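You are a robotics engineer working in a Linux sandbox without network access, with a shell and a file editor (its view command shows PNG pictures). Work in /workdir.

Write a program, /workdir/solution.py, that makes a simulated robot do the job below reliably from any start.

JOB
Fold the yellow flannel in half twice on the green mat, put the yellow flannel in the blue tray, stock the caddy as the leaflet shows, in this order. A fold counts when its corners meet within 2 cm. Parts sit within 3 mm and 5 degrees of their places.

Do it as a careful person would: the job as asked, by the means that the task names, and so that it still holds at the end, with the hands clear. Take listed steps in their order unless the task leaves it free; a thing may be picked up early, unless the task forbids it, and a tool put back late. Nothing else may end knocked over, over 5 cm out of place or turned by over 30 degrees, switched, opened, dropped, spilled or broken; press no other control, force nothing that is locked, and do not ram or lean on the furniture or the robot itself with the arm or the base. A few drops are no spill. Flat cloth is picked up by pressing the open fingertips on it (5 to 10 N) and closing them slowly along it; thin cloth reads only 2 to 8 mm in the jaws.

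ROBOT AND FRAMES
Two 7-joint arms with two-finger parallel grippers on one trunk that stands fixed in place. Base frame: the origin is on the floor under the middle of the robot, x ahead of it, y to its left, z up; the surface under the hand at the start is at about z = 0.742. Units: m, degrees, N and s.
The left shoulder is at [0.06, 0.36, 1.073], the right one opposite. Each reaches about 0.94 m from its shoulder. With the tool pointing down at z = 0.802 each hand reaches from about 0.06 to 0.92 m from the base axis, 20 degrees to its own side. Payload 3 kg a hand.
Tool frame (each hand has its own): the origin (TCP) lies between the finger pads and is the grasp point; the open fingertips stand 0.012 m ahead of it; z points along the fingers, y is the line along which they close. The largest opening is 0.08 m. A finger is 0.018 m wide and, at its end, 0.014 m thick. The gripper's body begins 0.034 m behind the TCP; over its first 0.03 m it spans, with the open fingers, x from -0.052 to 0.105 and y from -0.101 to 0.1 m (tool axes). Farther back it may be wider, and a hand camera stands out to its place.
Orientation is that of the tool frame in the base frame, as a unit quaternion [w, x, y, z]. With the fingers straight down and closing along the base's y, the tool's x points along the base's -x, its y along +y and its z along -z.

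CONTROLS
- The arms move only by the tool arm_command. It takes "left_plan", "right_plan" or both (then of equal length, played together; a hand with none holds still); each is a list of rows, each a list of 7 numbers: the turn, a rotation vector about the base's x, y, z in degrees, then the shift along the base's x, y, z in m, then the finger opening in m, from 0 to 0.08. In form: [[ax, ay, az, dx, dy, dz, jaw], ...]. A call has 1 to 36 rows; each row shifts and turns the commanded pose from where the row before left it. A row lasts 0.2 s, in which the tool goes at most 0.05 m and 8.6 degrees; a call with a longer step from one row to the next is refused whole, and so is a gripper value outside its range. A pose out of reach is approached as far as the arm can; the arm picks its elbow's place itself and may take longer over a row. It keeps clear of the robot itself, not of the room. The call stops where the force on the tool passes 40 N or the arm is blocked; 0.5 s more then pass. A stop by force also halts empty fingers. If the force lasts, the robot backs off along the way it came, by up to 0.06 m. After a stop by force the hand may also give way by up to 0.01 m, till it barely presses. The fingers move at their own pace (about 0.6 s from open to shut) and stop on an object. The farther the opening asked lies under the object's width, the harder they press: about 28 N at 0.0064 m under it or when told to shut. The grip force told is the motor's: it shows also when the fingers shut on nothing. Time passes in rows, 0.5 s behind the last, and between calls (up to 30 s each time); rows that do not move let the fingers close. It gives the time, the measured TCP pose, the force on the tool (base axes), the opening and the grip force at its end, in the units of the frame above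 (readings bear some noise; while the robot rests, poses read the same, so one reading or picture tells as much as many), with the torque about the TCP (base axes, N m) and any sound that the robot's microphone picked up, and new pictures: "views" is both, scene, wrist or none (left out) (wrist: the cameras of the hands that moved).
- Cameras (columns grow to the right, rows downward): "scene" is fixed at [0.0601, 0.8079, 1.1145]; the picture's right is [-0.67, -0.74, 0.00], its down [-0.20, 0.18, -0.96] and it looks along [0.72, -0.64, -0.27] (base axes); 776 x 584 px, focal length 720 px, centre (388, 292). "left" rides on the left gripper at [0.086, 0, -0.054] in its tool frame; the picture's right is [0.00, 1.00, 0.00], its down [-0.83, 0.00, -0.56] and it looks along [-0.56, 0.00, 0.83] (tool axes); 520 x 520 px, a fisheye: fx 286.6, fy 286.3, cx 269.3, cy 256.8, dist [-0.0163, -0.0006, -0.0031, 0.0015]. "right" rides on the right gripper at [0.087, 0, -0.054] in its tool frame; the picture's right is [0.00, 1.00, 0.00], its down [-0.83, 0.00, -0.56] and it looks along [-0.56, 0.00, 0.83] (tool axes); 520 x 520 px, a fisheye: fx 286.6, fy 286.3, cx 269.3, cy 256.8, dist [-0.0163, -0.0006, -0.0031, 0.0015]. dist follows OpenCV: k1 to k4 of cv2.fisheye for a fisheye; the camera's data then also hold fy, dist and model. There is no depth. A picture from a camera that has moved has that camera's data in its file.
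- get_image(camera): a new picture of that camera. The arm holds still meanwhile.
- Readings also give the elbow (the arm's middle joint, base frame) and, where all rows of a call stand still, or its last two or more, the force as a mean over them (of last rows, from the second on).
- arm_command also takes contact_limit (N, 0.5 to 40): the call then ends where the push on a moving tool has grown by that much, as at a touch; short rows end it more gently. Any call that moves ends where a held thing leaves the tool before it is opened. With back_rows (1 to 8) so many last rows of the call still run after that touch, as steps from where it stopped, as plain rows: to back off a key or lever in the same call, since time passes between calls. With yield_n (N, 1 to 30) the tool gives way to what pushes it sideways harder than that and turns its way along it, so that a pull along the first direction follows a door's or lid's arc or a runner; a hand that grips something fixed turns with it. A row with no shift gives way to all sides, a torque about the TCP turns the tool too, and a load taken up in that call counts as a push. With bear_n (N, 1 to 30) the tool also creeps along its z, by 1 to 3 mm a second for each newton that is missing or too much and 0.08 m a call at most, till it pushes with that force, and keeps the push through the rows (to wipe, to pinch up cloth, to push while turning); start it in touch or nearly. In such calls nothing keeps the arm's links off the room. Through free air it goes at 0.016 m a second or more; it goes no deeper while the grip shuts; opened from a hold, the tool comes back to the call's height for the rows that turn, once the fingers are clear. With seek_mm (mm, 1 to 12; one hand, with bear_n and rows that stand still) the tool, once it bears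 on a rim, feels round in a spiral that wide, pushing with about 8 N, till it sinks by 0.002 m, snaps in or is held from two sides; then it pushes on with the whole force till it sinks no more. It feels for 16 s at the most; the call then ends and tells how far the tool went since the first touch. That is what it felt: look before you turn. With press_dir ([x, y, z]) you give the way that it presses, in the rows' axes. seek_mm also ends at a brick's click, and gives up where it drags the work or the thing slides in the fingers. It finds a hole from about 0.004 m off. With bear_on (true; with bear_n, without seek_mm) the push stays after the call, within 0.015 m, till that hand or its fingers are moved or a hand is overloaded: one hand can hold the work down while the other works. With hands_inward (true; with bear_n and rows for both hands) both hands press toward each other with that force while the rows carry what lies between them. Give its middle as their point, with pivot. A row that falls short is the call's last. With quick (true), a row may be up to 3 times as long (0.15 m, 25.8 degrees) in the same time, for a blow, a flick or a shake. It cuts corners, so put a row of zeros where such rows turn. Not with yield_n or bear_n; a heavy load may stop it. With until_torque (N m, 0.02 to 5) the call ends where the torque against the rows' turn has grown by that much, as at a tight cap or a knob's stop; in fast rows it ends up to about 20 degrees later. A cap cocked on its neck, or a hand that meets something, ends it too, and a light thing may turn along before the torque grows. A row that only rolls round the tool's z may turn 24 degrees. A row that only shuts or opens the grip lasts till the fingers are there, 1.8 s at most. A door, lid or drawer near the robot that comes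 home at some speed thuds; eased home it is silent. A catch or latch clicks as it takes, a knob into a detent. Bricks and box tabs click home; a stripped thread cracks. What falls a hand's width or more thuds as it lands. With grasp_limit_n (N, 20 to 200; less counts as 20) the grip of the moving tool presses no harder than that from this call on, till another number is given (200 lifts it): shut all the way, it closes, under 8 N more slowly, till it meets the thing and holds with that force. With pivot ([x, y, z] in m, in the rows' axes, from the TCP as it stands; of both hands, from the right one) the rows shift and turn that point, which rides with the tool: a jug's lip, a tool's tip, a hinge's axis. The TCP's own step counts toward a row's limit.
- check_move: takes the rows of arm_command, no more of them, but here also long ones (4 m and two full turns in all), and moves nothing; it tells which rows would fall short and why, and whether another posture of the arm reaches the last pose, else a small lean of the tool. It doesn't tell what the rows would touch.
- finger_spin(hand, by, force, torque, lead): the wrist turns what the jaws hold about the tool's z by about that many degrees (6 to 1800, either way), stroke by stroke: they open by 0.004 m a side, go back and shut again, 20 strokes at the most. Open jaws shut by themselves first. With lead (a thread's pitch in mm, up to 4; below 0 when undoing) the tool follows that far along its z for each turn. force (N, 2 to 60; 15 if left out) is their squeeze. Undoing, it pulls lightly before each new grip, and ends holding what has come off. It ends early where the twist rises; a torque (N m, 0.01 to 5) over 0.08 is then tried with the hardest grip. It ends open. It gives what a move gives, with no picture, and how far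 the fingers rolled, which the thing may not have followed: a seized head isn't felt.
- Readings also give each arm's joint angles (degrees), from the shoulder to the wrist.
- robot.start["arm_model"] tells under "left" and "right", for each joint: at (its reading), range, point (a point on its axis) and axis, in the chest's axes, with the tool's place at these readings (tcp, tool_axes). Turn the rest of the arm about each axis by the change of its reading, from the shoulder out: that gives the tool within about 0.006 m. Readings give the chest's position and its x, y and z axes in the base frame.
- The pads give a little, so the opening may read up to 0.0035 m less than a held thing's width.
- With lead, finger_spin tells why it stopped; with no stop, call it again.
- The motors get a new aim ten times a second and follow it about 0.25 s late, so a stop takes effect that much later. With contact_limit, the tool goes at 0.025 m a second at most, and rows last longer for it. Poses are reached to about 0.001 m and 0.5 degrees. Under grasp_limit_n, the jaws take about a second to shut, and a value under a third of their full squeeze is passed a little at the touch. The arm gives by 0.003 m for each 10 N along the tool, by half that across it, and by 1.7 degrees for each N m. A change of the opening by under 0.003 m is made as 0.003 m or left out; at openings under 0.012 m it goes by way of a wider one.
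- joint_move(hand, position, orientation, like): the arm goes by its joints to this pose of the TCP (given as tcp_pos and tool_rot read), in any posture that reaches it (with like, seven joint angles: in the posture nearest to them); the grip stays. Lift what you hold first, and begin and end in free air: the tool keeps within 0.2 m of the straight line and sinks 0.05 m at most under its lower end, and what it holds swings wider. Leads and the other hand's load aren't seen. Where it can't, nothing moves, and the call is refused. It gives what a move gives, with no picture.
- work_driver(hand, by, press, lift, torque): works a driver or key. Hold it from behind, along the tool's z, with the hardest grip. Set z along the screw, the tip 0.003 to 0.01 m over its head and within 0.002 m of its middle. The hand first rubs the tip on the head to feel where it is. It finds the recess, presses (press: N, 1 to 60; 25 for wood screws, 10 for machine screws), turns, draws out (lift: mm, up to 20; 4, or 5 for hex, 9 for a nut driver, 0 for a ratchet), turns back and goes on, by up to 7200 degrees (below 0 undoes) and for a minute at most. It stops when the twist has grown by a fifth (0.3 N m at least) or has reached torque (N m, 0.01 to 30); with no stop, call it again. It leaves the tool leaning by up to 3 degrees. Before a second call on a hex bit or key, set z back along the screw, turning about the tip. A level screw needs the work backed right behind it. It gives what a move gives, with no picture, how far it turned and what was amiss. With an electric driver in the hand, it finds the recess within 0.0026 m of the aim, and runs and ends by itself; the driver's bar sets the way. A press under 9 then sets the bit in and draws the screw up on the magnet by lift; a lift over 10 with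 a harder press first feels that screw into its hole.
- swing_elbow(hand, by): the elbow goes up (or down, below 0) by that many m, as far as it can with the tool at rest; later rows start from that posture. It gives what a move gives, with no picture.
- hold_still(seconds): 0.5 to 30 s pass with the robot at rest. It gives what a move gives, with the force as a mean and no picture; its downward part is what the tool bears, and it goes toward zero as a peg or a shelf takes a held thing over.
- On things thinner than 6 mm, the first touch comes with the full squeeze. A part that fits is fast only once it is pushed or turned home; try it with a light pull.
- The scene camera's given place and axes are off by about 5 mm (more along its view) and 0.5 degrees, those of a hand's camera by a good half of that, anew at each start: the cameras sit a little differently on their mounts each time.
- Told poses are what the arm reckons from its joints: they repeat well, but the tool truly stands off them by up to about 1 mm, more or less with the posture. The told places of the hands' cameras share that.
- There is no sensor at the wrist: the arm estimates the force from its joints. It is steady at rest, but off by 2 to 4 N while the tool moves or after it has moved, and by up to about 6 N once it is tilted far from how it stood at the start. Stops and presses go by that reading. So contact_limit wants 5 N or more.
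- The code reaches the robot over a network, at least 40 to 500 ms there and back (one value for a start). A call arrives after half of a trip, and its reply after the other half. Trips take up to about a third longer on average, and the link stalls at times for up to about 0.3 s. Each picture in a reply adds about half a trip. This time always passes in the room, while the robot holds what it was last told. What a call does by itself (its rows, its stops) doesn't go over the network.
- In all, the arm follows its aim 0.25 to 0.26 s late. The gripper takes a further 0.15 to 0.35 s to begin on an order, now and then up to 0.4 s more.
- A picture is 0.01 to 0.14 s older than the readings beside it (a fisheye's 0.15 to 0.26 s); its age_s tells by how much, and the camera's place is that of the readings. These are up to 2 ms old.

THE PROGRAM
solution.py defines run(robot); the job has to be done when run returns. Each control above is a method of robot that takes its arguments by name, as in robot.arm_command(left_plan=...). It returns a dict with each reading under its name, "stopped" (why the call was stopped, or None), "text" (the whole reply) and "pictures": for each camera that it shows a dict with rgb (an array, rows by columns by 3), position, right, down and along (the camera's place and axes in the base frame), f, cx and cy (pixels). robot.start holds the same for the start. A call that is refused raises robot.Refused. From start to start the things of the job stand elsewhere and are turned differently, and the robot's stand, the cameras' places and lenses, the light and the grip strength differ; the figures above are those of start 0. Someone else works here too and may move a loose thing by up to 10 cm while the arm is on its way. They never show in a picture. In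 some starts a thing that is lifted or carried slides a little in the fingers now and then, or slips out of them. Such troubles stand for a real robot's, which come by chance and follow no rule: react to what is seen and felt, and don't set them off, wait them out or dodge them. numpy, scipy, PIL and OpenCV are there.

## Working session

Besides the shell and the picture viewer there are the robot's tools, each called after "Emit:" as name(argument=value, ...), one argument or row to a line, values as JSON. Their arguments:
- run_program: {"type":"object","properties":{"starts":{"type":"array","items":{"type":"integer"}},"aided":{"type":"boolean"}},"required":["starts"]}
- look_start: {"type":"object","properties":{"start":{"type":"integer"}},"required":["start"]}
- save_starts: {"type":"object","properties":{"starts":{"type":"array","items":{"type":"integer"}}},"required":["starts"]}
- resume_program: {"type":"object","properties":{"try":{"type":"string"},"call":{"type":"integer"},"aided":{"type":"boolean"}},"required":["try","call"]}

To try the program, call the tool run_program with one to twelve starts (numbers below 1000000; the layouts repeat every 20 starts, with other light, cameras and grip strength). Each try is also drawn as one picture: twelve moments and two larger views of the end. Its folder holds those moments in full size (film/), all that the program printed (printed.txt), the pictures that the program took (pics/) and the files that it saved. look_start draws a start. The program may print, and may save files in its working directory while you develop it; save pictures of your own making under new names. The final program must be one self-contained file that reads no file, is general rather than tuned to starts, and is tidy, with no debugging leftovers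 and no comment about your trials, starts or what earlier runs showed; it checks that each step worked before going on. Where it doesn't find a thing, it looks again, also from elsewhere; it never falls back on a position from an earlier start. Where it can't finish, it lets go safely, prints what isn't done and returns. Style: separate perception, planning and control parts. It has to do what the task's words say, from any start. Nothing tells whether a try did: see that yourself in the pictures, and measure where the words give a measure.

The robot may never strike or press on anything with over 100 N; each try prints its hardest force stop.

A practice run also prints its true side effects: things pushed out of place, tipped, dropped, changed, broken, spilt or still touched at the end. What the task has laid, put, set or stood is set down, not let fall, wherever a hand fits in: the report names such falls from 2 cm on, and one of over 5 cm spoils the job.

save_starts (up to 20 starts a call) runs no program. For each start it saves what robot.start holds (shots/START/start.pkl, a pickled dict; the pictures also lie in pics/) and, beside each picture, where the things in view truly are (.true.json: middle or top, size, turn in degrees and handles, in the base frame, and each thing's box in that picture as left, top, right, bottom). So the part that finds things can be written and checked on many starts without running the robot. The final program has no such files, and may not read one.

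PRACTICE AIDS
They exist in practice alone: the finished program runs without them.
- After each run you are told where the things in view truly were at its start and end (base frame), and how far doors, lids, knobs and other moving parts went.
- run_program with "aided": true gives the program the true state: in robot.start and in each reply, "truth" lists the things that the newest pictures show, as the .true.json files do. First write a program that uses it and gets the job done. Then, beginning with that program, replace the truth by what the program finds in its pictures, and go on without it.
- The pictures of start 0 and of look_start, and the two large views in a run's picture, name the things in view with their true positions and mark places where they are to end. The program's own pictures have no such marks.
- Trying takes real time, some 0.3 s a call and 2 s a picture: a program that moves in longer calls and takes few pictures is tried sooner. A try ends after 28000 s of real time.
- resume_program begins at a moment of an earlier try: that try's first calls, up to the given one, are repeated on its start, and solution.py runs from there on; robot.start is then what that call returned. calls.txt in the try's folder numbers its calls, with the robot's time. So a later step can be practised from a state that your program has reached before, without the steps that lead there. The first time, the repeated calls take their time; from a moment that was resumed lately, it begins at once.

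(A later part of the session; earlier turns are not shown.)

```bash
cd /workdir && cat src/b_see.py
```

```text
# ======================================================================================
# Perception: cameras and colours
# ======================================================================================

SHARP_EDGE = 0.5        # of the root of brightness, for each pixel


class View:
    """A picture with its camera, white-balanced and held as brightness and two log colour ratios."""

    def __init__(self, picture):
        self.rgb = np.asarray(picture["rgb"])
        self.position = np.array(picture["position"], float)
        told = np.array([picture["right"], picture["down"], picture["along"]], float)
        self.axes = Rotation.from_matrix(told).as_matrix()
        self.focal = np.array([picture["f"], picture.get("fy", picture["f"])], float)
        self.centre = np.array([picture["cx"], picture["cy"]], float)
        self.dist = np.array(picture["dist"], float) if "dist" in picture else None
        self.image = self._balanced(self.rgb)
        self.free = self._open_field()

    @staticmethod
    def _balanced(rgb):
        image = rgb.astype(np.float32) + 2
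        light, red, blue = colour_ratios(cv2.blur(image, (5, 5))[40:330:4, 60:-60:4])
        grey = (np.abs(red) < 0.16) & (np.abs(blue + 0.03) < 0.2) & (light > 25) & (light < 130)
        if grey.sum() > 150:
            image *= np.exp([-np.median(red[grey]), 0, -np.median(blue[grey])]).astype(np.float32)
        return image

    def remounted(self, mount):
        """The same view from a camera that sits off its told place: a turn and a shift in its own axes."""
        view = copy.copy(self)
        view.position = self.position + mount[3:] @ self.axes
        view.axes = Rotation.from_rotvec(mount[:3], degrees=True).as_matrix().T @ self.axes
        return view

    def sample(self, points):
        """The colours at points in space."""
        pixels = self.project(points)
        return np.stack([ndimage.map_coordinates(self.image[..., k], [pixels[..., 1], pixels[..., 0]], order=1,
                                                 mode="nearest") for k in range(3)], -1)

    @cached_property
    def _slopes(self):
        smooth = cv2.GaussianBlur(np.sqrt(self.image), (0, 0), 0.7)
        return np.stack(np.gradient(smooth, axis=(1, 0)), -1).reshape(*smooth.shape[:2], 6)

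    def slopes(self, pixels):
        """How fast each colour changes at pixels, to the right and downward."""
        return np.stack([ndimage.map_coordinates(self._slopes[..., k], [pixels[..., 1], pixels[..., 0]], order=1, mode="nearest")
                         for k in range(6)], -1).reshape(*pixels.shape[:-1], 3, 2)

    @cached_property
    def edge_maps(self):
        """For eight directions of its normal, how clear an edge there is near each pixel, from 0 to 1."""
        slopes = self._slopes.reshape(*self.rgb.shape, 2)
        return np.array([cv2.GaussianBlur(cv2.dilate(np.clip(np.linalg.norm(slopes @ heading(22.5 * k), axis=-1) / SHARP_EDGE - 0.3, 0, 1),
                                                     disc(1)), (0, 0), 1.0) for k in range(8)])

    def project(self, points):
        local = (np.asarray(points, float) - self.position) @ self.axes.T
        if self.dist is None:
            return self.centre + self.focal * local[..., :2] / np.maximum(local[..., 2:], 1e-6)
        radius = np.maximum(np.hypot(local[..., 0], local[..., 1]), 1e-9)
        return self.centre + self.focal * local[..., :2] * (self._bent(np.arctan2(radius, local[..., 2])) / radius)[..., None]

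    def _bent(self, theta):
        t2, k = theta * theta, self.dist
        return theta * (1 + t2 * (k[0] + t2 * (k[1] + t2 * (k[2] + t2 * k[3]))))

    def rays(self, pixels):
        flat = (np.asarray(pixels, float) - self.centre) / self.focal
        if self.dist is None:
            local = np.concatenate([flat, np.ones_like(flat[..., :1])], -1)
            return local / np.linalg.norm(local, axis=-1, keepdims=True) @ self.axes
        bent = np.maximum(np.linalg.norm(flat, axis=-1, keepdims=True), 1e-9)
        theta = bent
        for _ in range(4):
            theta = theta * bent / self._bent(theta)
        return np.concatenate([flat / bent * np.sin(theta), np.cos(theta)], -1) @ self.axes

    def on_plane(self, pixels, z):
        rays = self.rays(pixels)
        return self.position + rays * (z - self.position[2]) / np.minimum(rays[..., 2:], -1e-6)

    def _open_field(self):
        """Which pixels lie in the lens's circle and clear of the hand's own body."""
        dv, du = np.indices(self.rgb.shape[:2]) - self.centre[::-1, None, None]
        free = (np.hypot(du, dv) < 290) & (dv < 175 - 0.0009 * du ** 2)
        return np.pad(free[2:-2, 2:-2], 2).astype(np.uint8)

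    def cover(self, corners):
        """Rule out the pixels behind a convex thing that rides in front of the camera."""
        cv2.fillConvexPoly(self.free, cv2.convexHull(np.round(self.project(corners)).astype(np.int32)), 0)

    def cells(self, pixels):
        """The rows and columns nearest to pixels."""
        return tuple(np.clip(np.round(pixels[..., k]).astype(int), 0, self.rgb.shape[1 - k] - 1) for k in (1, 0))

    def shows(self, pixels):
        return self.free[self.cells(pixels)] > 0


def colour_ratios(image):
    """Brightness, log(red / green) and log(blue / green)."""
    return image.mean(-1), np.log(image[..., 0] / image[..., 1]), np.log(image[..., 2] / image[..., 1])


COLOURS = {
    "yellow": lambda light, red, blue: (red > -0.08) & (red < 0.42) & (blue < -0.32 - 1.3 * np.maximum(red, 0)),
    "warm": lambda light, red, blue: (red > -0.05) & (blue < -0.2 + 0.5 * np.maximum(red, 0)),
    "wood": lambda light, red, blue: (red > 0.1) & (red < 0.5) & (blue < -1.4 * red) & (blue > -0.25 - 1.6 * red),
    "orange": lambda light, red, blue: (red > 0.4) & (blue < -0.7 * red) & (blue > -1.6 * red),
    "red": lambda light, red, blue: (red > 0.45) & (blue > -0.55 * red),
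    "blue": lambda light, red, blue: (red < -0.15) & (blue > 0.25),
    "green": lambda light, red, blue: (red < -0.17) & (blue < -0.08),
}


class Plan:
    """A view redrawn as seen from straight above, true to scale at the height z."""

    def __init__(self, view, low, high, z, step=0.001):
        self.low, self.step = np.asarray(low, float), step
        shape = np.round((np.asarray(high) - self.low) / step).astype(int)
        grid = self.low + step * np.moveaxis(np.indices(shape), 0, -1)
        pixels = view.project(np.dstack([grid, np.full(shape, z)])).astype(np.float32)
        self.seen = view.shows(pixels)
        self.image = cv2.remap(view.image, pixels[..., 0], pixels[..., 1], cv2.INTER_LINEAR,
                               borderMode=cv2.BORDER_REPLICATE)
        self.ratios = colour_ratios(cv2.GaussianBlur(self.image, (0, 0), 0.0008 / step))

    def colour(self, name):
        return COLOURS[name](*self.ratios) & self.seen & (self.ratios[0] > 12)

    def places(self, cells):
        return self.low + self.step * np.asarray(cells, float)

    def sample(self, grid, places):
        cells = (np.asarray(places) - self.low) / self.step
        return ndimage.map_coordinates(grid.astype(np.float32), np.moveaxis(cells, -1, 0), order=1, cval=0.0)

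    def outline(self, mask):
        """The anticlockwise outline of a mask's largest patch, in even steps."""
        contours, _ = cv2.findContours(mask.astype(np.uint8), cv2.RETR_EXTERNAL, cv2.CHAIN_APPROX_NONE)
        points = self.places(max(contours, key=cv2.contourArea)[:, 0, ::-1])
        if cv2.contourArea(points.astype(np.float32), oriented=True) < 0:
            points = points[::-1]
        points = ndimage.gaussian_filter1d(points, 1.0, axis=0, mode="wrap")
        walked = np.concatenate([[0], np.cumsum(np.linalg.norm(np.diff(points, axis=0), axis=1))])
        even = np.arange(0, walked[-1], 0.001)
        return np.column_stack([np.interp(even, walked, points[:, k]) for k in (0, 1)])


def softened(errors):
    """Residuals whose squares grow only linearly beyond 1, so that outliers count little."""
    return np.sign(errors) * np.sqrt(2 * (np.sqrt(1 + errors ** 2) - 1))


def largest(mask):
    labels, count = ndimage.label(mask)
    if count == 0:
        return mask
    return labels == 1 + np.argmax(np.bincount(labels.ravel())[1:])


def disc(radius):
    return cv2.getStructuringElement(cv2.MORPH_ELLIPSE, (2 * radius + 1, 2 * radius + 1))


def opened(mask, radius):
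    return cv2.morphologyEx(mask.astype(np.uint8), cv2.MORPH_OPEN, disc(radius)) > 0


def closed(mask, radius):
    return cv2.morphologyEx(mask.astype(np.uint8), cv2.MORPH_CLOSE, disc(radius)) > 0


def grown(mask, radius):
    return cv2.dilate(mask.astype(np.uint8), disc(radius)) > 0


@dataclass(frozen=True, eq=False)
class Rectangle:
    middle: np.ndarray
    size: np.ndarray        # along the axis at yaw, and across it
    yaw: float

    @staticmethod
    def around(points):
        """The smallest rectangle round some points, with its yaw within 45 degrees of x."""
        middle, size, yaw = cv2.minAreaRect((np.asarray(points) * 1000).astype(np.float32))
        swapped = round((yaw - wrap(yaw, 90)) / 90) % 2
        return Rectangle(np.array(middle) / 1000, np.array(size[::-1] if swapped else size) / 1000, wrap(yaw, 90))

    def place(self, along, across):
        return self.middle + turn2d(self.yaw) @ [along, across]

    def local(self, places):
        return (np.asarray(places) - self.middle) @ turn2d(self.yaw)

    def outside_by(self, places):
        """How far places lie outside the rectangle; below 0 inside."""
        return (np.abs(self.local(places)) - self.size / 2).max(-1)

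    @property
    def corners(self):
        return np.array([self.place(*(self.size / 2 * s)) for s in ((-1, -1), (1, -1), (1, 1), (-1, 1))])


def find_mat(view):
    """The green mat's rectangle, or None unless the view shows all of it."""
    plan = Plan(view, (0.35, -0.75), (1.2, 0.65), MAT_Z, 0.002)
    patch = largest(opened(plan.colour("green"), 5))
    if patch.sum() * plan.step ** 2 < 0.06:
        return None
    mat = Rectangle.around(plan.places(np.argwhere(patch)))
    return mat if np.all(mat.size > 0.36) and np.all(mat.size < 0.48) else None


def mat_shows(view, place):
    """Whether the mat, in light or shade, is what the view shows at a place."""
    _, red, _ = colour_ratios(Plan(view, place - 0.003, place + 0.003, MAT_Z).image)
    note("mat shows", np.median(red))
    return np.median(red) < -0.05


MAT_SIZE = np.array([0.41, 0.42])
MOUNT_SPREAD = np.array([0.25, 0.25, 0.25, 0.0022, 0.0022, 0.004])      # how far off a hand's camera may sit
POSE_SPREAD = np.array([0.07, 0.07, 0.07, 0.0006, 0.0006, 0.0006])      # and the hand from its told pose
TRAY_SIDE, TRAY_TOP = 0.225, BENCH_Z + 0.03
SIDES = np.array([[1.0, 0.0], [0.0, 1.0], [-1.0, 0.0], [0.0, -1.0]])    # a rectangle's outward normals


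def find_tray(view):
    """The blue tray's rim, or None unless the view shows about all of it."""
    plan = Plan(view, (0.35, -0.95), (1.2, 0.4), TRAY_TOP, 0.002)
    patch = largest(closed(opened(plan.colour("blue"), 2), 5))
    if patch.sum() * plan.step ** 2 < 0.008:
        return None
    tray = Rectangle.around(plan.places(np.argwhere(patch)))
    return tray if np.all(np.abs(tray.size - TRAY_SIDE) < 0.05) else None


def mat_edges(view, mat):
    """For each side of the mat that shows: its normal, the pixels on it, and its height."""
    found, across = [], np.linspace(-0.012, 0.012, 49)
    for normal in SIDES:
        along = np.arange(-0.17, 0.17, 0.006)
        edge = normal * mat.size / 2 + along[:, None] * left_of(normal)
        z = BENCH_Z if mat.local(view.position[:2]) @ normal > mat.size @ np.abs(normal) / 2 else MAT_Z
        flat = mat.middle + (edge[:, None] + across[:, None] * normal) @ turn2d(mat.yaw).T
        points = np.dstack([flat, np.full(flat.shape[:2], z)])
        colours = view.sample(points)
        green = colours[..., 1] - colours[..., 0]
        inner, outer = green[:, :10].mean(1, keepdims=True), green[:, -10:].mean(1, keepdims=True)
        share = (green - outer) / np.maximum(inner - outer, 1)
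        crossing = across[10] + (share[:, 10:-10].sum(1) - 0.5) * (across[1] - across[0])
        light, red, blue = colour_ratios(colours[:, -10:].mean(1))
        good = (view.shows(view.project(points)).all(1) & COLOURS["green"](*colour_ratios(colours[:, :10].mean(1)))
                & (np.abs(red) < 0.14) & (np.abs(blue) < 0.2) & (share[:, :10].std(1) < 0.1) & (share[:, -10:].std(1) < 0.1)
                & (np.abs(share - 0.5).max(1) < 0.8) & (np.linalg.norm(points[:, 24] - view.position, axis=1) < 0.55))
        if good.sum() >= 8:
            on_edge = points[:, 24] + crossing[:, None] * at(turn2d(mat.yaw) @ normal, 0)
            found.append((normal, view.project(on_edge[good]), z))
    return found


def calibrate(views, mat):
    """How each hand's camera sits on its mount, and where the mat truly lies, from views (hand -> list) of it."""
    shots = [(hand, view) for hand in views for view in views[hand]]

    def unpack(values):
        offsets = values[3:].reshape(-1, 6)
        mounts = dict(zip(views, offsets[:len(views)] * MOUNT_SPREAD))
        fitted = [view.remounted(mounts[hand] + own * POSE_SPREAD) for (hand, view), own in zip(shots, offsets[len(views):])]
        return mounts, fitted, Rectangle(mat.middle + values[:2] / 1000, MAT_SIZE, mat.yaw + values[2] / 10)

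    def misfit(values):
        _, fitted, guess = unpack(values)
        errors = [values[3:]]
        for view, edges in zip(fitted, measured):
            for normal, pixels, z in edges:
                places = view.on_plane(pixels, z)
                off = guess.local(places[:, :2]) @ normal - guess.size @ np.abs(normal) / 2
                errors.append(softened(off / (0.0025 * np.linalg.norm(places - view.position, axis=1))))
        return np.concatenate(errors)

    values = np.zeros(3 + 6 * (len(views) + len(shots)))
    for _ in range(3):
        _, fitted, guess = unpack(values)
        measured = [mat_edges(view, guess) for view in fitted]
        values = optimize.least_squares(misfit, values, method="lm", max_nfev=5 * len(values)).x
    mounts, _, mat = unpack(values)
    return mounts, mat


# ======================================================================================
# Perception: the flannel
# ======================================================================================

FLANNEL_SIDE = 0.317     # of its silhouette
FLANNEL_Z = MAT_Z + 0.002


@dataclass(frozen=True, eq=False)
class Corner:
    """A corner of an outline, with the directions of its two edges and how far they run straight."""
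    tip: np.ndarray
    ahead: np.ndarray       # anticlockwise along the outline
    back: np.ndarray
    run_ahead: float
    run_back: float

    @property
    def angle(self):
        return float(np.degrees(np.arccos(np.clip(self.ahead @ self.back, -1, 1))))

    @property
    def inward(self):
        return unit(self.ahead + self.back)

    @property
    def square(self):
        return abs(self.angle - 90) < 14 and min(self.run_ahead, self.run_back) > 0.035


class Flannel:
    """The flannel's silhouette on the bench, as one view shows it."""

    def __init__(self, view, middle, z=FLANNEL_Z):
        self.view = view
        self.plan = plan = Plan(view, middle - (0.32, 0.52), middle + (0.32, 0.36), z)
        core = largest(closed(opened(plan.colour("yellow"), 2), 9))
        self.mask = ndimage.binary_fill_holes(largest(opened(plan.colour("warm") & grown(core, 6), 1)))
        self.area = self.mask.sum() * plan.step ** 2
        if self.area < 0.001:
            raise Trouble("the flannel is not in view")
        self.outline = plan.outline(self.mask)
        self.middle = plan.places(np.argwhere(self.mask).mean(0))
        self.depth = (ndimage.distance_transform_edt(self.mask) - ndimage.distance_transform_edt(~self.mask)) * plan.step

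    def inside_by(self, places):
        return self.plan.sample(self.depth + 1, places) - 1

    def farthest(self, direction):
        return self.outline[np.argmax(self.outline @ direction)]

    def corners(self):
        """The outline's sharp convex corners."""
        line, reach = self.outline, 18
        ahead, back = np.roll(line, -reach, 0) - line, np.roll(line, reach, 0) - line
        inner = np.degrees(np.arctan2(ahead[:, 0] * back[:, 1] - ahead[:, 1] * back[:, 0], (ahead * back).sum(1))) % 360
        peaks = np.flatnonzero((inner == ndimage.minimum_filter1d(inner, 2 * reach + 1, mode="wrap")) & (inner < 135))
        return [self._corner_at(index) for index in peaks]

    def _corner_at(self, index):
        edges = []
        for way in (1, -1):
            points = self.outline[(index + way * np.arange(4, 300)) % len(self.outline)]
            start = points[:28].mean(0)
            direction = unit(points[18:28].mean(0) - points[:10].mean(0))
            off = np.abs((points - start) @ left_of(direction)) > 0.002 + 0.1 * np.abs((points - start) @ direction)
            edges.append((start, direction, 0.004 + 0.001 * (np.argmax(off) if off.any() else len(off))))
        (p, u, run_u), (q, v, run_v) = edges
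        tip = self.outline[index]
        if abs(u @ left_of(v)) > 0.5:
            meeting = p + u * ((q - p) @ left_of(v)) / (u @ left_of(v))
            tip = meeting if np.linalg.norm(meeting - tip) < 0.006 else tip
        return Corner(tip, u, v, run_u, run_v)

    def outer_corner(self, direction):
        """The square corner that stands out farthest in this direction, or None."""
        direction = unit(direction)
        found = [c for c in self.corners() if c.square and c.inward @ direction < -0.5
                 and (self.farthest(direction) - c.tip) @ direction < 0.025]
        return max(found, key=lambda c: c.tip @ direction, default=None)

    def reach(self, start, direction, half_width=0.008):
        """How far the silhouette extends from start in a direction, within a narrow band."""
        offsets = self.outline - start
        band = np.abs(offsets @ left_of(direction)) < half_width
        return float((offsets[band] @ direction).max()) if band.any() else 0.0

    def ledge(self, place, inward, least=0.003):
        """How far an upper layer's edge lies behind the outline about a place, or 0 if none shows beyond least.
        Seen from outside, such an edge is a fine, wavy line."""
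        depths, along = np.arange(0, 0.036, 0.0003), left_of(inward)
        starts = [place + aside * along for aside in np.arange(-0.03, 0.03, 0.001)]
        rim = np.array([start - self.reach(start, -inward, 0.002) * inward for start in starts])
        places = rim[:, None] + depths[:, None] * inward
        light = np.log(self.view.sample(np.dstack([places, np.full(places.shape[:2], FLANNEL_Z)]))[..., :2].sum(-1))
        slopes = ndimage.uniform_filter1d(np.abs(ndimage.gaussian_filter(light, (1.0, 1.5), order=(0, 1))), 3, axis=1)
        clearness = np.minimum(slopes / np.median(slopes[:, 10:]), 6) * (depths >= least)
        score, summed = np.zeros((2, len(depths)))
        for row in clearness:
            steps = np.array([np.roll(score, step) - abs(step) for step in range(-2, 3)])
            score, summed = steps.max(0) + row, summed[(np.arange(len(depths)) + 2 - steps.argmax(0)) % len(depths)] + depths
        note("ledge", least, round(1000 * summed[np.argmax(score)] / len(rim), 1), round(score.max() / len(rim), 1))
        return summed[np.argmax(score)] / len(rim) if score.max() / len(rim) > 3.5 else 0.0

    def spread_sheet(self):
        """The flannel's square if it lies open from its near edge to well past its middle, else None."""
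        left, right = self.outer_corner([-1, 1]), self.outer_corner([-1, -1])
        if left is None or right is None:
            return None
        side, across = np.linalg.norm(left.tip - right.tip), unit(left.tip - right.tip)
        sheet = Rectangle((left.tip + right.tip) / 2 - FLANNEL_SIDE / 2 * left_of(across), np.array([FLANNEL_SIDE, side]),
                          angle_of(across) - 90)
        depths, asides = np.arange(0.0, 0.205, 0.01) - FLANNEL_SIDE / 2, np.linspace(-side / 2, side / 2, 25)
        rim = ([sheet.place(depth, way * side / 2) for depth in depths for way in (-1, 1)]
               + [sheet.place(depths[0], aside) for aside in asides])
        gaps = self.inside_by(np.array(rim))
        note("sheet", side, sheet.yaw, gaps.min(), gaps.max(), left.tip, right.tip)
        if abs(side - FLANNEL_SIDE) < 0.012 and abs(sheet.yaw) < 15 and gaps.min() > -0.011 and gaps.max() < 0.008:
            return sheet
        return None

    def box(self):
        return Rectangle.around(self.outline)

    def is_folded(self, times, slack=0.0):
        """Whether the silhouette is the full rectangle of a flannel folded once or twice, with no layer standing out."""
        box = self.box()
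        sides = np.array([FLANNEL_SIDE / 2, FLANNEL_SIDE / times])
        over = np.sort(box.size) - sides
        note("box", box.size, box.yaw, self.area / sides.prod(), self.area / box.size.prod())
        return bool(np.all(over > -0.008 - slack) and over.max() < 0.012 + 0.003 * times + slack
                    and self.area > (0.95 - 8 * slack) * sides.prod() and self.area > (0.875 + 0.025 * times - 2 * slack) * box.size.prod())

    def lies_in(self, tray):
        """Whether all of the flannel shows within the tray's rim."""
        pixels = self.view.project(np.column_stack([self.outline, np.full(len(self.outline), FLANNEL_Z)]))
        note("inside", tray.outside_by(self.view.on_plane(pixels, TRAY_TOP)[:, :2]).max())
        return tray.outside_by(self.view.on_plane(pixels, TRAY_TOP)[:, :2]).max() < 0
```

```bash
cd /workdir && cat src/a_base.py src/d_cloth.py src/f_arms.py src/z_run.py
```

```text
"""Fold the flannel twice on the mat, lay it in the tray, then stock the polishing caddy.

The file has four parts: geometry, perception, planning and control; run() is at the end.
Lengths are in metres, angles in degrees, all places in the robot's base frame.
"""
import copy
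import itertools
from dataclasses import dataclass, field, replace
from functools import cached_property, lru_cache

import cv2
import numpy as np
from scipy import ndimage, optimize, spatial
from scipy.spatial.transform import Rotation

# ======================================================================================
# Geometry
# ======================================================================================

HANDS = ("left", "right")
SHOULDER = {"left": np.array([0.06, 0.36, 1.073]), "right": np.array([0.06, -0.36, 1.073])}
WRIST_BEHIND, WRIST_ASIDE = 0.207, 0.088    # the wrist's centre as seen from the TCP
EASY_STRETCH, FULL_STRETCH = 0.700, 0.713   # shoulder to wrist: with room to spare, and at most
TIP_AHEAD, FINGER_HALF_WIDTH, JAW_MAX = 0.012, 0.009, 0.08
FINGERS_DOWN = Rotation.from_matrix(np.diag([-1.0, 1.0, -1.0]))
MAT_Z, BENCH_Z = 0.742, 0.740
UP, DOWN = np.array([0.0, 0.0, 1.0]), [0.0, 0.0, -1.0]


class Trouble(Exception):
    """A step did not work out; the message says how."""


def unit(v):
    v = np.asarray(v, float)
    return v / max(np.linalg.norm(v), 1e-12)


def heading(angle):
    return np.array([np.cos(np.radians(angle)), np.sin(np.radians(angle))])


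def angle_of(v):
    return float(np.degrees(np.arctan2(v[1], v[0])))


def wrap(angle, period=360.0):
    return (angle + period / 2) % period - period / 2


def left_of(v):
    return np.array([-v[1], v[0]])


def at(xy, z):
    return np.array([xy[0], xy[1], z], float)


def turn2d(angle):
    return np.column_stack([heading(angle), left_of(heading(angle))])


@dataclass(frozen=True, eq=False)
class Pose:
    """A hand's pose: turned by yaw about the vertical, then leant so that the fingers point
    along the level vector lean, by as many degrees as it is long. At yaw 0 the fingers close
    along y and the camera is on the robot's side. Yaw is not wrapped: it follows the wrist."""
    pos: np.ndarray
    yaw: float = 0.0
    lean: np.ndarray = field(default_factory=lambda: np.zeros(2))

    @cached_property
    def rotation(self):
        leaning = Rotation.from_rotvec([self.lean[1], -self.lean[0], 0], degrees=True)
        return leaning * Rotation.from_euler("z", self.yaw, degrees=True) * FINGERS_DOWN

    @cached_property
    def axes(self):
        return self.rotation.as_matrix()

    @staticmethod
    def from_rotation(pos, rotation, near_yaw):
        fingers = rotation.as_matrix()[:, 2]
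        lean = unit(fingers[:2]) * np.degrees(np.arccos(np.clip(-fingers[2], -1, 1)))
        rest = rotation.as_matrix().T @ Pose(pos, 0.0, lean).axes
        yaw = np.degrees(np.arctan2(rest[1, 0], rest[0, 0]))
        return Pose(np.asarray(pos, float), near_yaw + wrap(yaw - near_yaw), lean)

    def shifted(self, by):
        return replace(self, pos=self.pos + by)

    def raised(self, by):
        return self.shifted(by * UP)

    def blend(self, other, share):
        return Pose(self.pos + share * (other.pos - self.pos), self.yaw + share * (other.yaw - self.yaw),
                    self.lean + share * (other.lean - self.lean))


def bearing(hand, pos):
    """The direction from the hand's shoulder to a place."""
    return angle_of(np.asarray(pos)[:2] - SHOULDER[hand][:2])


def wrist_centre(hand, pose):
    """Where the arm's wrist is for this pose, with the elbow up."""
    fingers = pose.axes[:, 2]
    flange = pose.pos - WRIST_BEHIND * fingers
    span = SHOULDER[hand] - flange
    return flange + WRIST_ASIDE * unit(span - (span @ fingers) * fingers)


def stretch(hand, pose):
    """How far from the shoulder the wrist must be for this pose."""
    return np.linalg.norm(wrist_centre(hand, pose) - SHOULDER[hand])


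def eased(hand, pose, most=60):
    """The pose, leant further away from the shoulder just as far as the arm's reach asks."""
    away = heading(bearing(hand, pose.pos))
    for tilt in range(0, most + 1, 2):
        leant = replace(pose, lean=pose.lean + tilt * away)
        if stretch(hand, leant) < EASY_STRETCH + 0.005:
            break
    return leant


def reaching(hand, pos, yaw=0.0, most=60):
    """The most upright pose that the arm reaches at pos."""
    return eased(hand, Pose(np.asarray(pos, float), yaw), most)


# ======================================================================================
# Planning: grips on the flannel
# ======================================================================================

PINCH_JAW, PINCH_FORCE = 0.039, 9.0
CLOTH_WIDTH = 0.0008        # shut jaws that read more than this hold cloth
EDGE_INSET, SIDE_INSET = 0.011, 0.02    # where the outer fingertip stands from a corner's two edges
INWARD_YAW = {"left": -90.0, "right": 90.0}     # fingers closing along x, cameras on the outside


def pinch_pose(hand, spot, yaw, layers=1, least_tilt=0):
    """The pose with both fingertips on the cloth at spot, tipped about their line if reach asks for it, or None."""
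    way = heading(yaw) * (1 if least_tilt or abs(wrap(yaw - bearing(hand, spot))) < 90 else -1)
    for tilt in range(least_tilt, 29, 2):
        sin, cos = np.sin(np.radians(tilt)), np.cos(np.radians(tilt))
        ahead = TIP_AHEAD * sin - (FINGER_HALF_WIDTH - 0.003) * cos * min(tilt / 6, 1)
        height = TIP_AHEAD * cos + (FINGER_HALF_WIDTH - 0.003) * sin
        pose = Pose(at(spot - ahead * way, MAT_Z + 0.002 * layers + height), yaw, tilt * way)
        if stretch(hand, pose) < EASY_STRETCH + 0.004:
            break
    return pose if stretch(hand, pose) < FULL_STRETCH else None


def required(pose):
    if pose is None:
        raise Trouble("the flannel is out of reach")
    return pose


def yaws_about(yaw, spread=45):
    return [yaw + turn for turn in sorted(range(-spread, spread + 1, 15), key=abs)]


def hands_clear(pose, other):
    """Whether a hand can come down to pose beside the other one."""
    palm = Body(PALM, other.pos, other.axes)
    return all(Body(PALM, pose.pos + height * UP, pose.axes).gap_to(palm) > 0.012 for height in (0, 0.035, 0.07))


@dataclass(frozen=True, eq=False)
class Pinches:
    """Plans pinches with this jaw on a flannel that lies anyhow, clear of the tray's rim and the bench's edge."""
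    flannel: Flannel
    tray: Rectangle
    bench_edge: float
    jaw: float

    def fingertips(self, spots, yaw):
        return np.array([spots + share * (self.jaw / 2 + 0.004) * left_of(heading(yaw)) for share in (-1, 0, 1)])

    def room(self, spots, yaw):
        """How far the fingers could shift before they met the tray's rim or left the bench."""
        tips = self.fingertips(spots, yaw)
        return np.minimum(np.abs(self.tray.outside_by(tips)) - 0.028, tips[..., 0] - self.bench_edge - 0.008).min(0)

    def nearest(self, hand, target, yaws, least_tilt=0):
        """The pinch nearest to target that has both fingertips on the cloth, or None; earlier yaws are preferred."""
        offsets = 0.002 * np.moveaxis(np.mgrid[-45:46, -45:46], 0, -1).reshape(-1, 2)
        spots, best = target + offsets, (np.inf, None)
        for rank, yaw in enumerate(yaws):
            on_cloth = self.flannel.inside_by(self.fingertips(spots, yaw)).min(0)
            cost = np.linalg.norm(offsets, axis=1) + 10 * np.maximum(0.008 - on_cloth, 0) + 0.001 * rank
            cost[self.room(spots, yaw) < 0] = np.inf
            pose = pinch_pose(hand, spots[np.argmin(cost)], yaw, 1, least_tilt)
            if pose is not None and cost.min() < best[0]:
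                best = cost.min(), pose
        return best[1]

    def outermost(self, hand, direction, yaws, least_tilt=0):
        return self.nearest(hand, self.flannel.farthest(unit(direction)), yaws, least_tilt)

    def at_corner(self, hand, direction):
        """The pinch that raises a ridge along an edge of the clean corner that stands out this way, or None."""
        corner = self.flannel.outer_corner(direction)
        if corner is None:
            return None
        along, inward = (corner.ahead, corner.back) if hand == "left" else (corner.back, corner.ahead)
        turn = wrap(angle_of(along) - INWARD_YAW[hand])
        spot, yaw = corner.tip + SIDE_INSET * along + (EDGE_INSET + self.jaw / 2) * inward, INWARD_YAW[hand] + turn
        return pinch_pose(hand, spot, yaw) if abs(turn) < 70 and self.room(spot, yaw) > 0 else None

    def on_heap(self, direction):
        """Right-hand pinches at a heap's end in a direction, or with none in its middle; the later one is easier to reach."""
        first = (self.nearest("right", self.flannel.middle, yaws_about(15)) if direction is None
                 else self.outermost("right", direction, yaws_about(15)))
        return [first, self.outermost("right", [-1, 0], yaws_about(0))]

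    def at_trailing_corner(self):
        """Right-hand pinches at the corner nearest to the robot; the later ones lean away from the left arm."""
        way = [-1, -0.1]
        return [self.at_corner("right", way), self.outermost("right", way, yaws_about(45, 30)),
                self.outermost("right", way, [60, 75], 14), self.outermost("right", way, [75, 90], 24)]


def crease_pinches(flannel, sheet):
    """Pinches at both ends of the open sheet's middle line."""
    pinches = {}
    for hand, way in (("left", 1), ("right", -1)):
        outward = way * heading(sheet.yaw + 90)
        spot = sheet.middle + (flannel.reach(sheet.middle, outward) - 0.013) * outward
        pinches[hand] = required(pinch_pose(hand, spot, INWARD_YAW[hand] + sheet.yaw))
    return pinches


def abreast(centre, line, span, yaws, leans):
    """Poses for both hands, span apart along a level line from left to right, leaning alike as far as reach asks."""
    places = {hand: centre + at(way * span / 2 * line, 0) for hand, way in (("left", -1), ("right", 1))}
    tight = max(HANDS, key=lambda hand: stretch(hand, Pose(places[hand], yaws[hand], leans[hand])))
    away = heading(bearing(tight, places[tight]))
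    for tilt in range(0, 41, 2):
        poses = {hand: Pose(places[hand], yaws[hand], leans[hand] + tilt * away) for hand in HANDS}
        if all(stretch(hand, pose) < EASY_STRETCH + 0.004 for hand, pose in poses.items()):
            break
    return poses


def quarter_turn(start, goal, span, leans):
    """Paths that lift hands standing one behind the other, leaning apart, and bring them side by side."""
    steps = []
    for share, height, turn in ((0, 0.06, 8), (0.15, 0.125, 30), (0.5, 0.19, 62), (1, 0.19, 90)):
        line = heading(-turn)
        own = {hand: lean * min(1, (90 - turn) / 60) * line for hand, lean in zip(HANDS, leans)}
        steps.append(abreast(at(start + share * (goal - start), MAT_Z + height), line, span,
                             dict(left=-turn, right=180 - turn), own))
    return {hand: [step[hand] for step in steps] for hand in HANDS}


def way_into_tray(tray, corner):
    """The right hand's path from the folded flannel's closed corner: a run-up, so that this corner leads
    and no edge meets the rim flat on, then over the rim and round into the tray's far corner."""
    stations = [(-0.025, 0.17, 0.025, -90), (-0.02, 0.135, 0.052, -90), (-0.01, 0.05, 0.052, -90), (0.0, -0.01, 0.05, -85),
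                (0.032, -0.06, 0.045, -65), (0.059, -0.075, 0.035, -50), (0.054, -0.07, 0.022, -50)]
    start = tray.local(corner)[1]
    if start > 0.24:
        stations.insert(0, (-0.025, start - 0.06, 0.02, -75))
    stations = [station for station in stations[:-2] if station[1] < start - 0.02] + stations[-2:]
    return [reaching("right", at(tray.place(along, across), MAT_Z + height), tray.yaw + yaw)
            for along, across, height, yaw in stations]


# ======================================================================================
# Control: moving the hands
# ======================================================================================

PARKED = {"left": Pose(np.array([0.48, 0.45, 1.03])), "right": Pose(np.array([0.48, -0.4, 1.03]))}
TRAVEL_Z = BENCH_Z + 0.18


class Arms:
    """Straight moves of one or both hands, their grips and their cameras."""

    ROWS, MOST_TURN = 36, 8.0

    def __init__(self, robot):
        self.robot = robot
        self.reading = robot.start
        self.jaw = {hand: 0.0 if self.squeeze(hand) > 8 else JAW_MAX for hand in HANDS}
        self.mounts = {hand: np.zeros(6) for hand in HANDS}

    def pose(self, hand):
        pos = np.array(self.reading[hand + "_tcp_pos"], float)
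        w, x, y, z = self.reading[hand + "_tool_rot"]
        roll = self.reading[hand + "_joint angles"][6] * (1 if hand == "left" else -1)
        return Pose.from_rotation(pos, Rotation.from_quat([x, y, z, w]), bearing(hand, pos) + roll)

    def width(self, hand):
        return float(self.reading[hand + "_gripper_width"])

    def squeeze(self, hand):
        return float(self.reading[hand + "_gripper_force"])

    def force(self, hand):
        return np.array(self.reading.get(hand + "_mean force", self.reading[hand + "_ft_force"]), float)

    def torque(self, hand):
        return np.array(self.reading[hand + "_torque"], float)

    def look(self, hand):
        """A picture from a hand's camera, taken once the arm has settled."""
        self.wait(0.5)
        view = View(self.robot.get_image(camera=hand)["pictures"][hand]).remounted(self.mounts[hand])
        pose = self.pose(hand)
        for finger in fingers_at(round(self.width(hand), 3), 0.0015).solids:
            view.cover(pose.pos + finger.corners @ pose.axes.T)
        return view

    def wait(self, seconds):
        self.reading = self.robot.hold_still(seconds=seconds)

    def play(self, rows, **options):
        """Send rows (hand -> list); returns why the call was stopped, or None."""
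        plans = {hand + "_plan": [[float(v) for v in row] for row in plan] for hand, plan in rows.items()}
        try:
            self.reading = self.robot.arm_command(**plans, **options)
        except self.robot.Refused as refusal:
            raise Trouble(f"a move was refused: {refusal}") from refusal
        self.jaw.update({hand: float(plan[-1][6]) for hand, plan in rows.items()})
        return self.reading["stopped"]

    def row(self, hand, start, goal):
        return [*(goal.rotation * start.rotation.inv()).as_rotvec(degrees=True), *(goal.pos - start.pos), self.jaw[hand]]

    def rows_along(self, paths, speed):
        """Rows that take the hands through their waypoints in step, at this speed in m/s."""
        now = {hand: self.pose(hand) for hand in paths}
        rows = {hand: [] for hand in paths}
        for goals in zip(*paths.values()):
            legs = {hand: (now[hand], goal) for hand, goal in zip(paths, goals)}
            count = max(max(np.linalg.norm(b.pos - a.pos) / (0.2 * speed),
                            np.hypot(b.yaw - a.yaw, 1.2 * np.linalg.norm(b.lean - a.lean)) / self.MOST_TURN)
                        for a, b in legs.values())
            count = max(1, int(np.ceil(count)))
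            for hand, (a, b) in legs.items():
                poses = [a.blend(b, k / count) for k in range(count + 1)]
                rows[hand] += [self.row(hand, p, q) for p, q in zip(poses, poses[1:])]
                now[hand] = b
        return rows

    def head_for(self, speed=0.22, **paths):
        """Move hands (left=, right=: a pose or a list of as many); returns why they did not arrive, or None."""
        paths = {hand: path if isinstance(path, list) else [path] for hand, path in paths.items()}
        for _ in range(2):
            rows = self.rows_along(paths, speed)
            for first in range(0, len(next(iter(rows.values()))), self.ROWS):
                stopped = self.play({hand: plan[first:first + self.ROWS] for hand, plan in rows.items()})
                if stopped:
                    return stopped
            paths = {hand: path[-1:] for hand, path in paths.items()}
            short = {hand: np.linalg.norm(self.pose(hand).pos - path[0].pos) for hand, path in paths.items()}
            hand = max(short, key=short.get)
            if short[hand] < 0.012:
                return None
            if short[hand] > 0.04 or np.linalg.norm(self.force(hand)) > 7:
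                break
        return f"the {hand} hand fell short of {np.round(paths[hand][0].pos, 3)}"

    def move(self, speed=0.22, **paths):
        """As head_for, where the hands have to arrive."""
        hindrance = self.head_for(speed, **paths)
        if hindrance:
            raise Trouble(hindrance)

    def way_to(self, hand, goal):
        """A path that stays above all that stands on the bench."""
        start = self.pose(hand)
        return [start.raised(max(TRAVEL_Z - start.pos[2], 0)), goal.raised(max(TRAVEL_Z - goal.pos[2], 0)), goal]

    def park(self, hand):
        """Take a hand up and out to its side; returns why it did not arrive, or None."""
        if np.linalg.norm(self.pose(hand).pos - PARKED[hand].pos) < 0.02:
            return None
        return self.head_for(**{hand: [eased(hand, pose) for pose in self.way_to(hand, PARKED[hand])]})

    def possible(self, **paths):
        """Whether the arms can follow these paths (as for move) without falling short."""
        plans = {}
        for hand, path in paths.items():
            poses = [self.pose(hand)] + (path if isinstance(path, list) else [path])
            steps = [a.blend(b, share) for a, b in zip(poses, poses[1:]) for share in (0, 0.5)] + poses[-1:]
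            plans[hand + "_plan"] = [[float(v) for v in self.row(hand, p, q)] for p, q in zip(steps, steps[1:])]
        try:
            verdict = self.robot.check_move(**plans)["text"]
        except self.robot.Refused:
            return False
        note("check", verdict[:150]) if "fall short" in verdict else None
        return "fall short" not in verdict

    def first_possible(self, choices):
        """The first of some sets of paths (hand -> path) that the arms can follow."""
        for paths in choices:
            if self.possible(**paths):
                return paths
        raise Trouble("the arms find no way")

    def press(self, hands, force, rows):
        """Bear down with the hands where they are."""
        self.play({hand: [[0] * 6 + [self.jaw[hand]]] * rows for hand in hands}, bear_n=force, press_dir=DOWN)

    def grip(self, **jaws):
        """Open or shut hands (left=, right=: the opening) where they are."""
        self.play({hand: [[0] * 6 + [jaw]] for hand, jaw in jaws.items()})



# ======================================================================================
# The job
# ======================================================================================

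def locate_mat(arms):
    """Find the mat and, by looking at it from several sides, how the hands' cameras sit."""
    for y, z in ((-0.08, 1.06), (-0.25, 1.1), (0.05, 1.1), (-0.12, 1.18)):
        arms.move(left=Pose(np.array([0.48, 0.44 + y, 1.03])), right=Pose(np.array([0.62, y, z])))
        views = {"right": [arms.look("right")], "left": []}
        mat = find_mat(views["right"][0])
        if mat is not None:
            break
    else:
        raise Trouble("the mat is nowhere to be seen")
    x, y = mat.middle
    for hand, place, yaw in (("right", (x - 0.05, y - 0.06, 0.92), 80), ("right", (x - 0.14, y - 0.12, 0.86), 0),
                             ("left", (0.62, y + 0.08, 1.05), 0), ("left", (x - 0.05, y + 0.10, 0.92), -90),
                             ("left", (x - 0.14, y + 0.12, 0.88), 0)):
        aside = {"right": Pose(np.array([0.55, y - 0.32, 0.98]))} if hand == "left" else {}
        arms.head_for(**{hand: reaching(hand, place, yaw)}, **aside)
        views[hand].append(arms.look(hand))
    arms.mounts, mat = calibrate(views, mat)
    return mat


def run(robot):
    """Do the job's steps in their order; a step that gives up has let go of what it held."""
    arms = Arms(robot)
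    to_do = ["folding the flannel twice and laying it in the tray", "stocking the caddy"]
    try:
        mat = locate_mat(arms)
        stocker = Stocker(arms, mat)
        stocker.clear_mat()
        Folder(arms, mat).fold_and_stow()
        to_do.pop(0)
        stocker.stock()
        to_do.pop(0)
    except Trouble as trouble:
        print(f"Giving up, as {trouble}.")
    for hand in HANDS:
        arms.park(hand)
    print("Not done: " + "; ".join(to_do) + "." if to_do else "The flannel lies folded in the tray and the caddy is stocked.")
```

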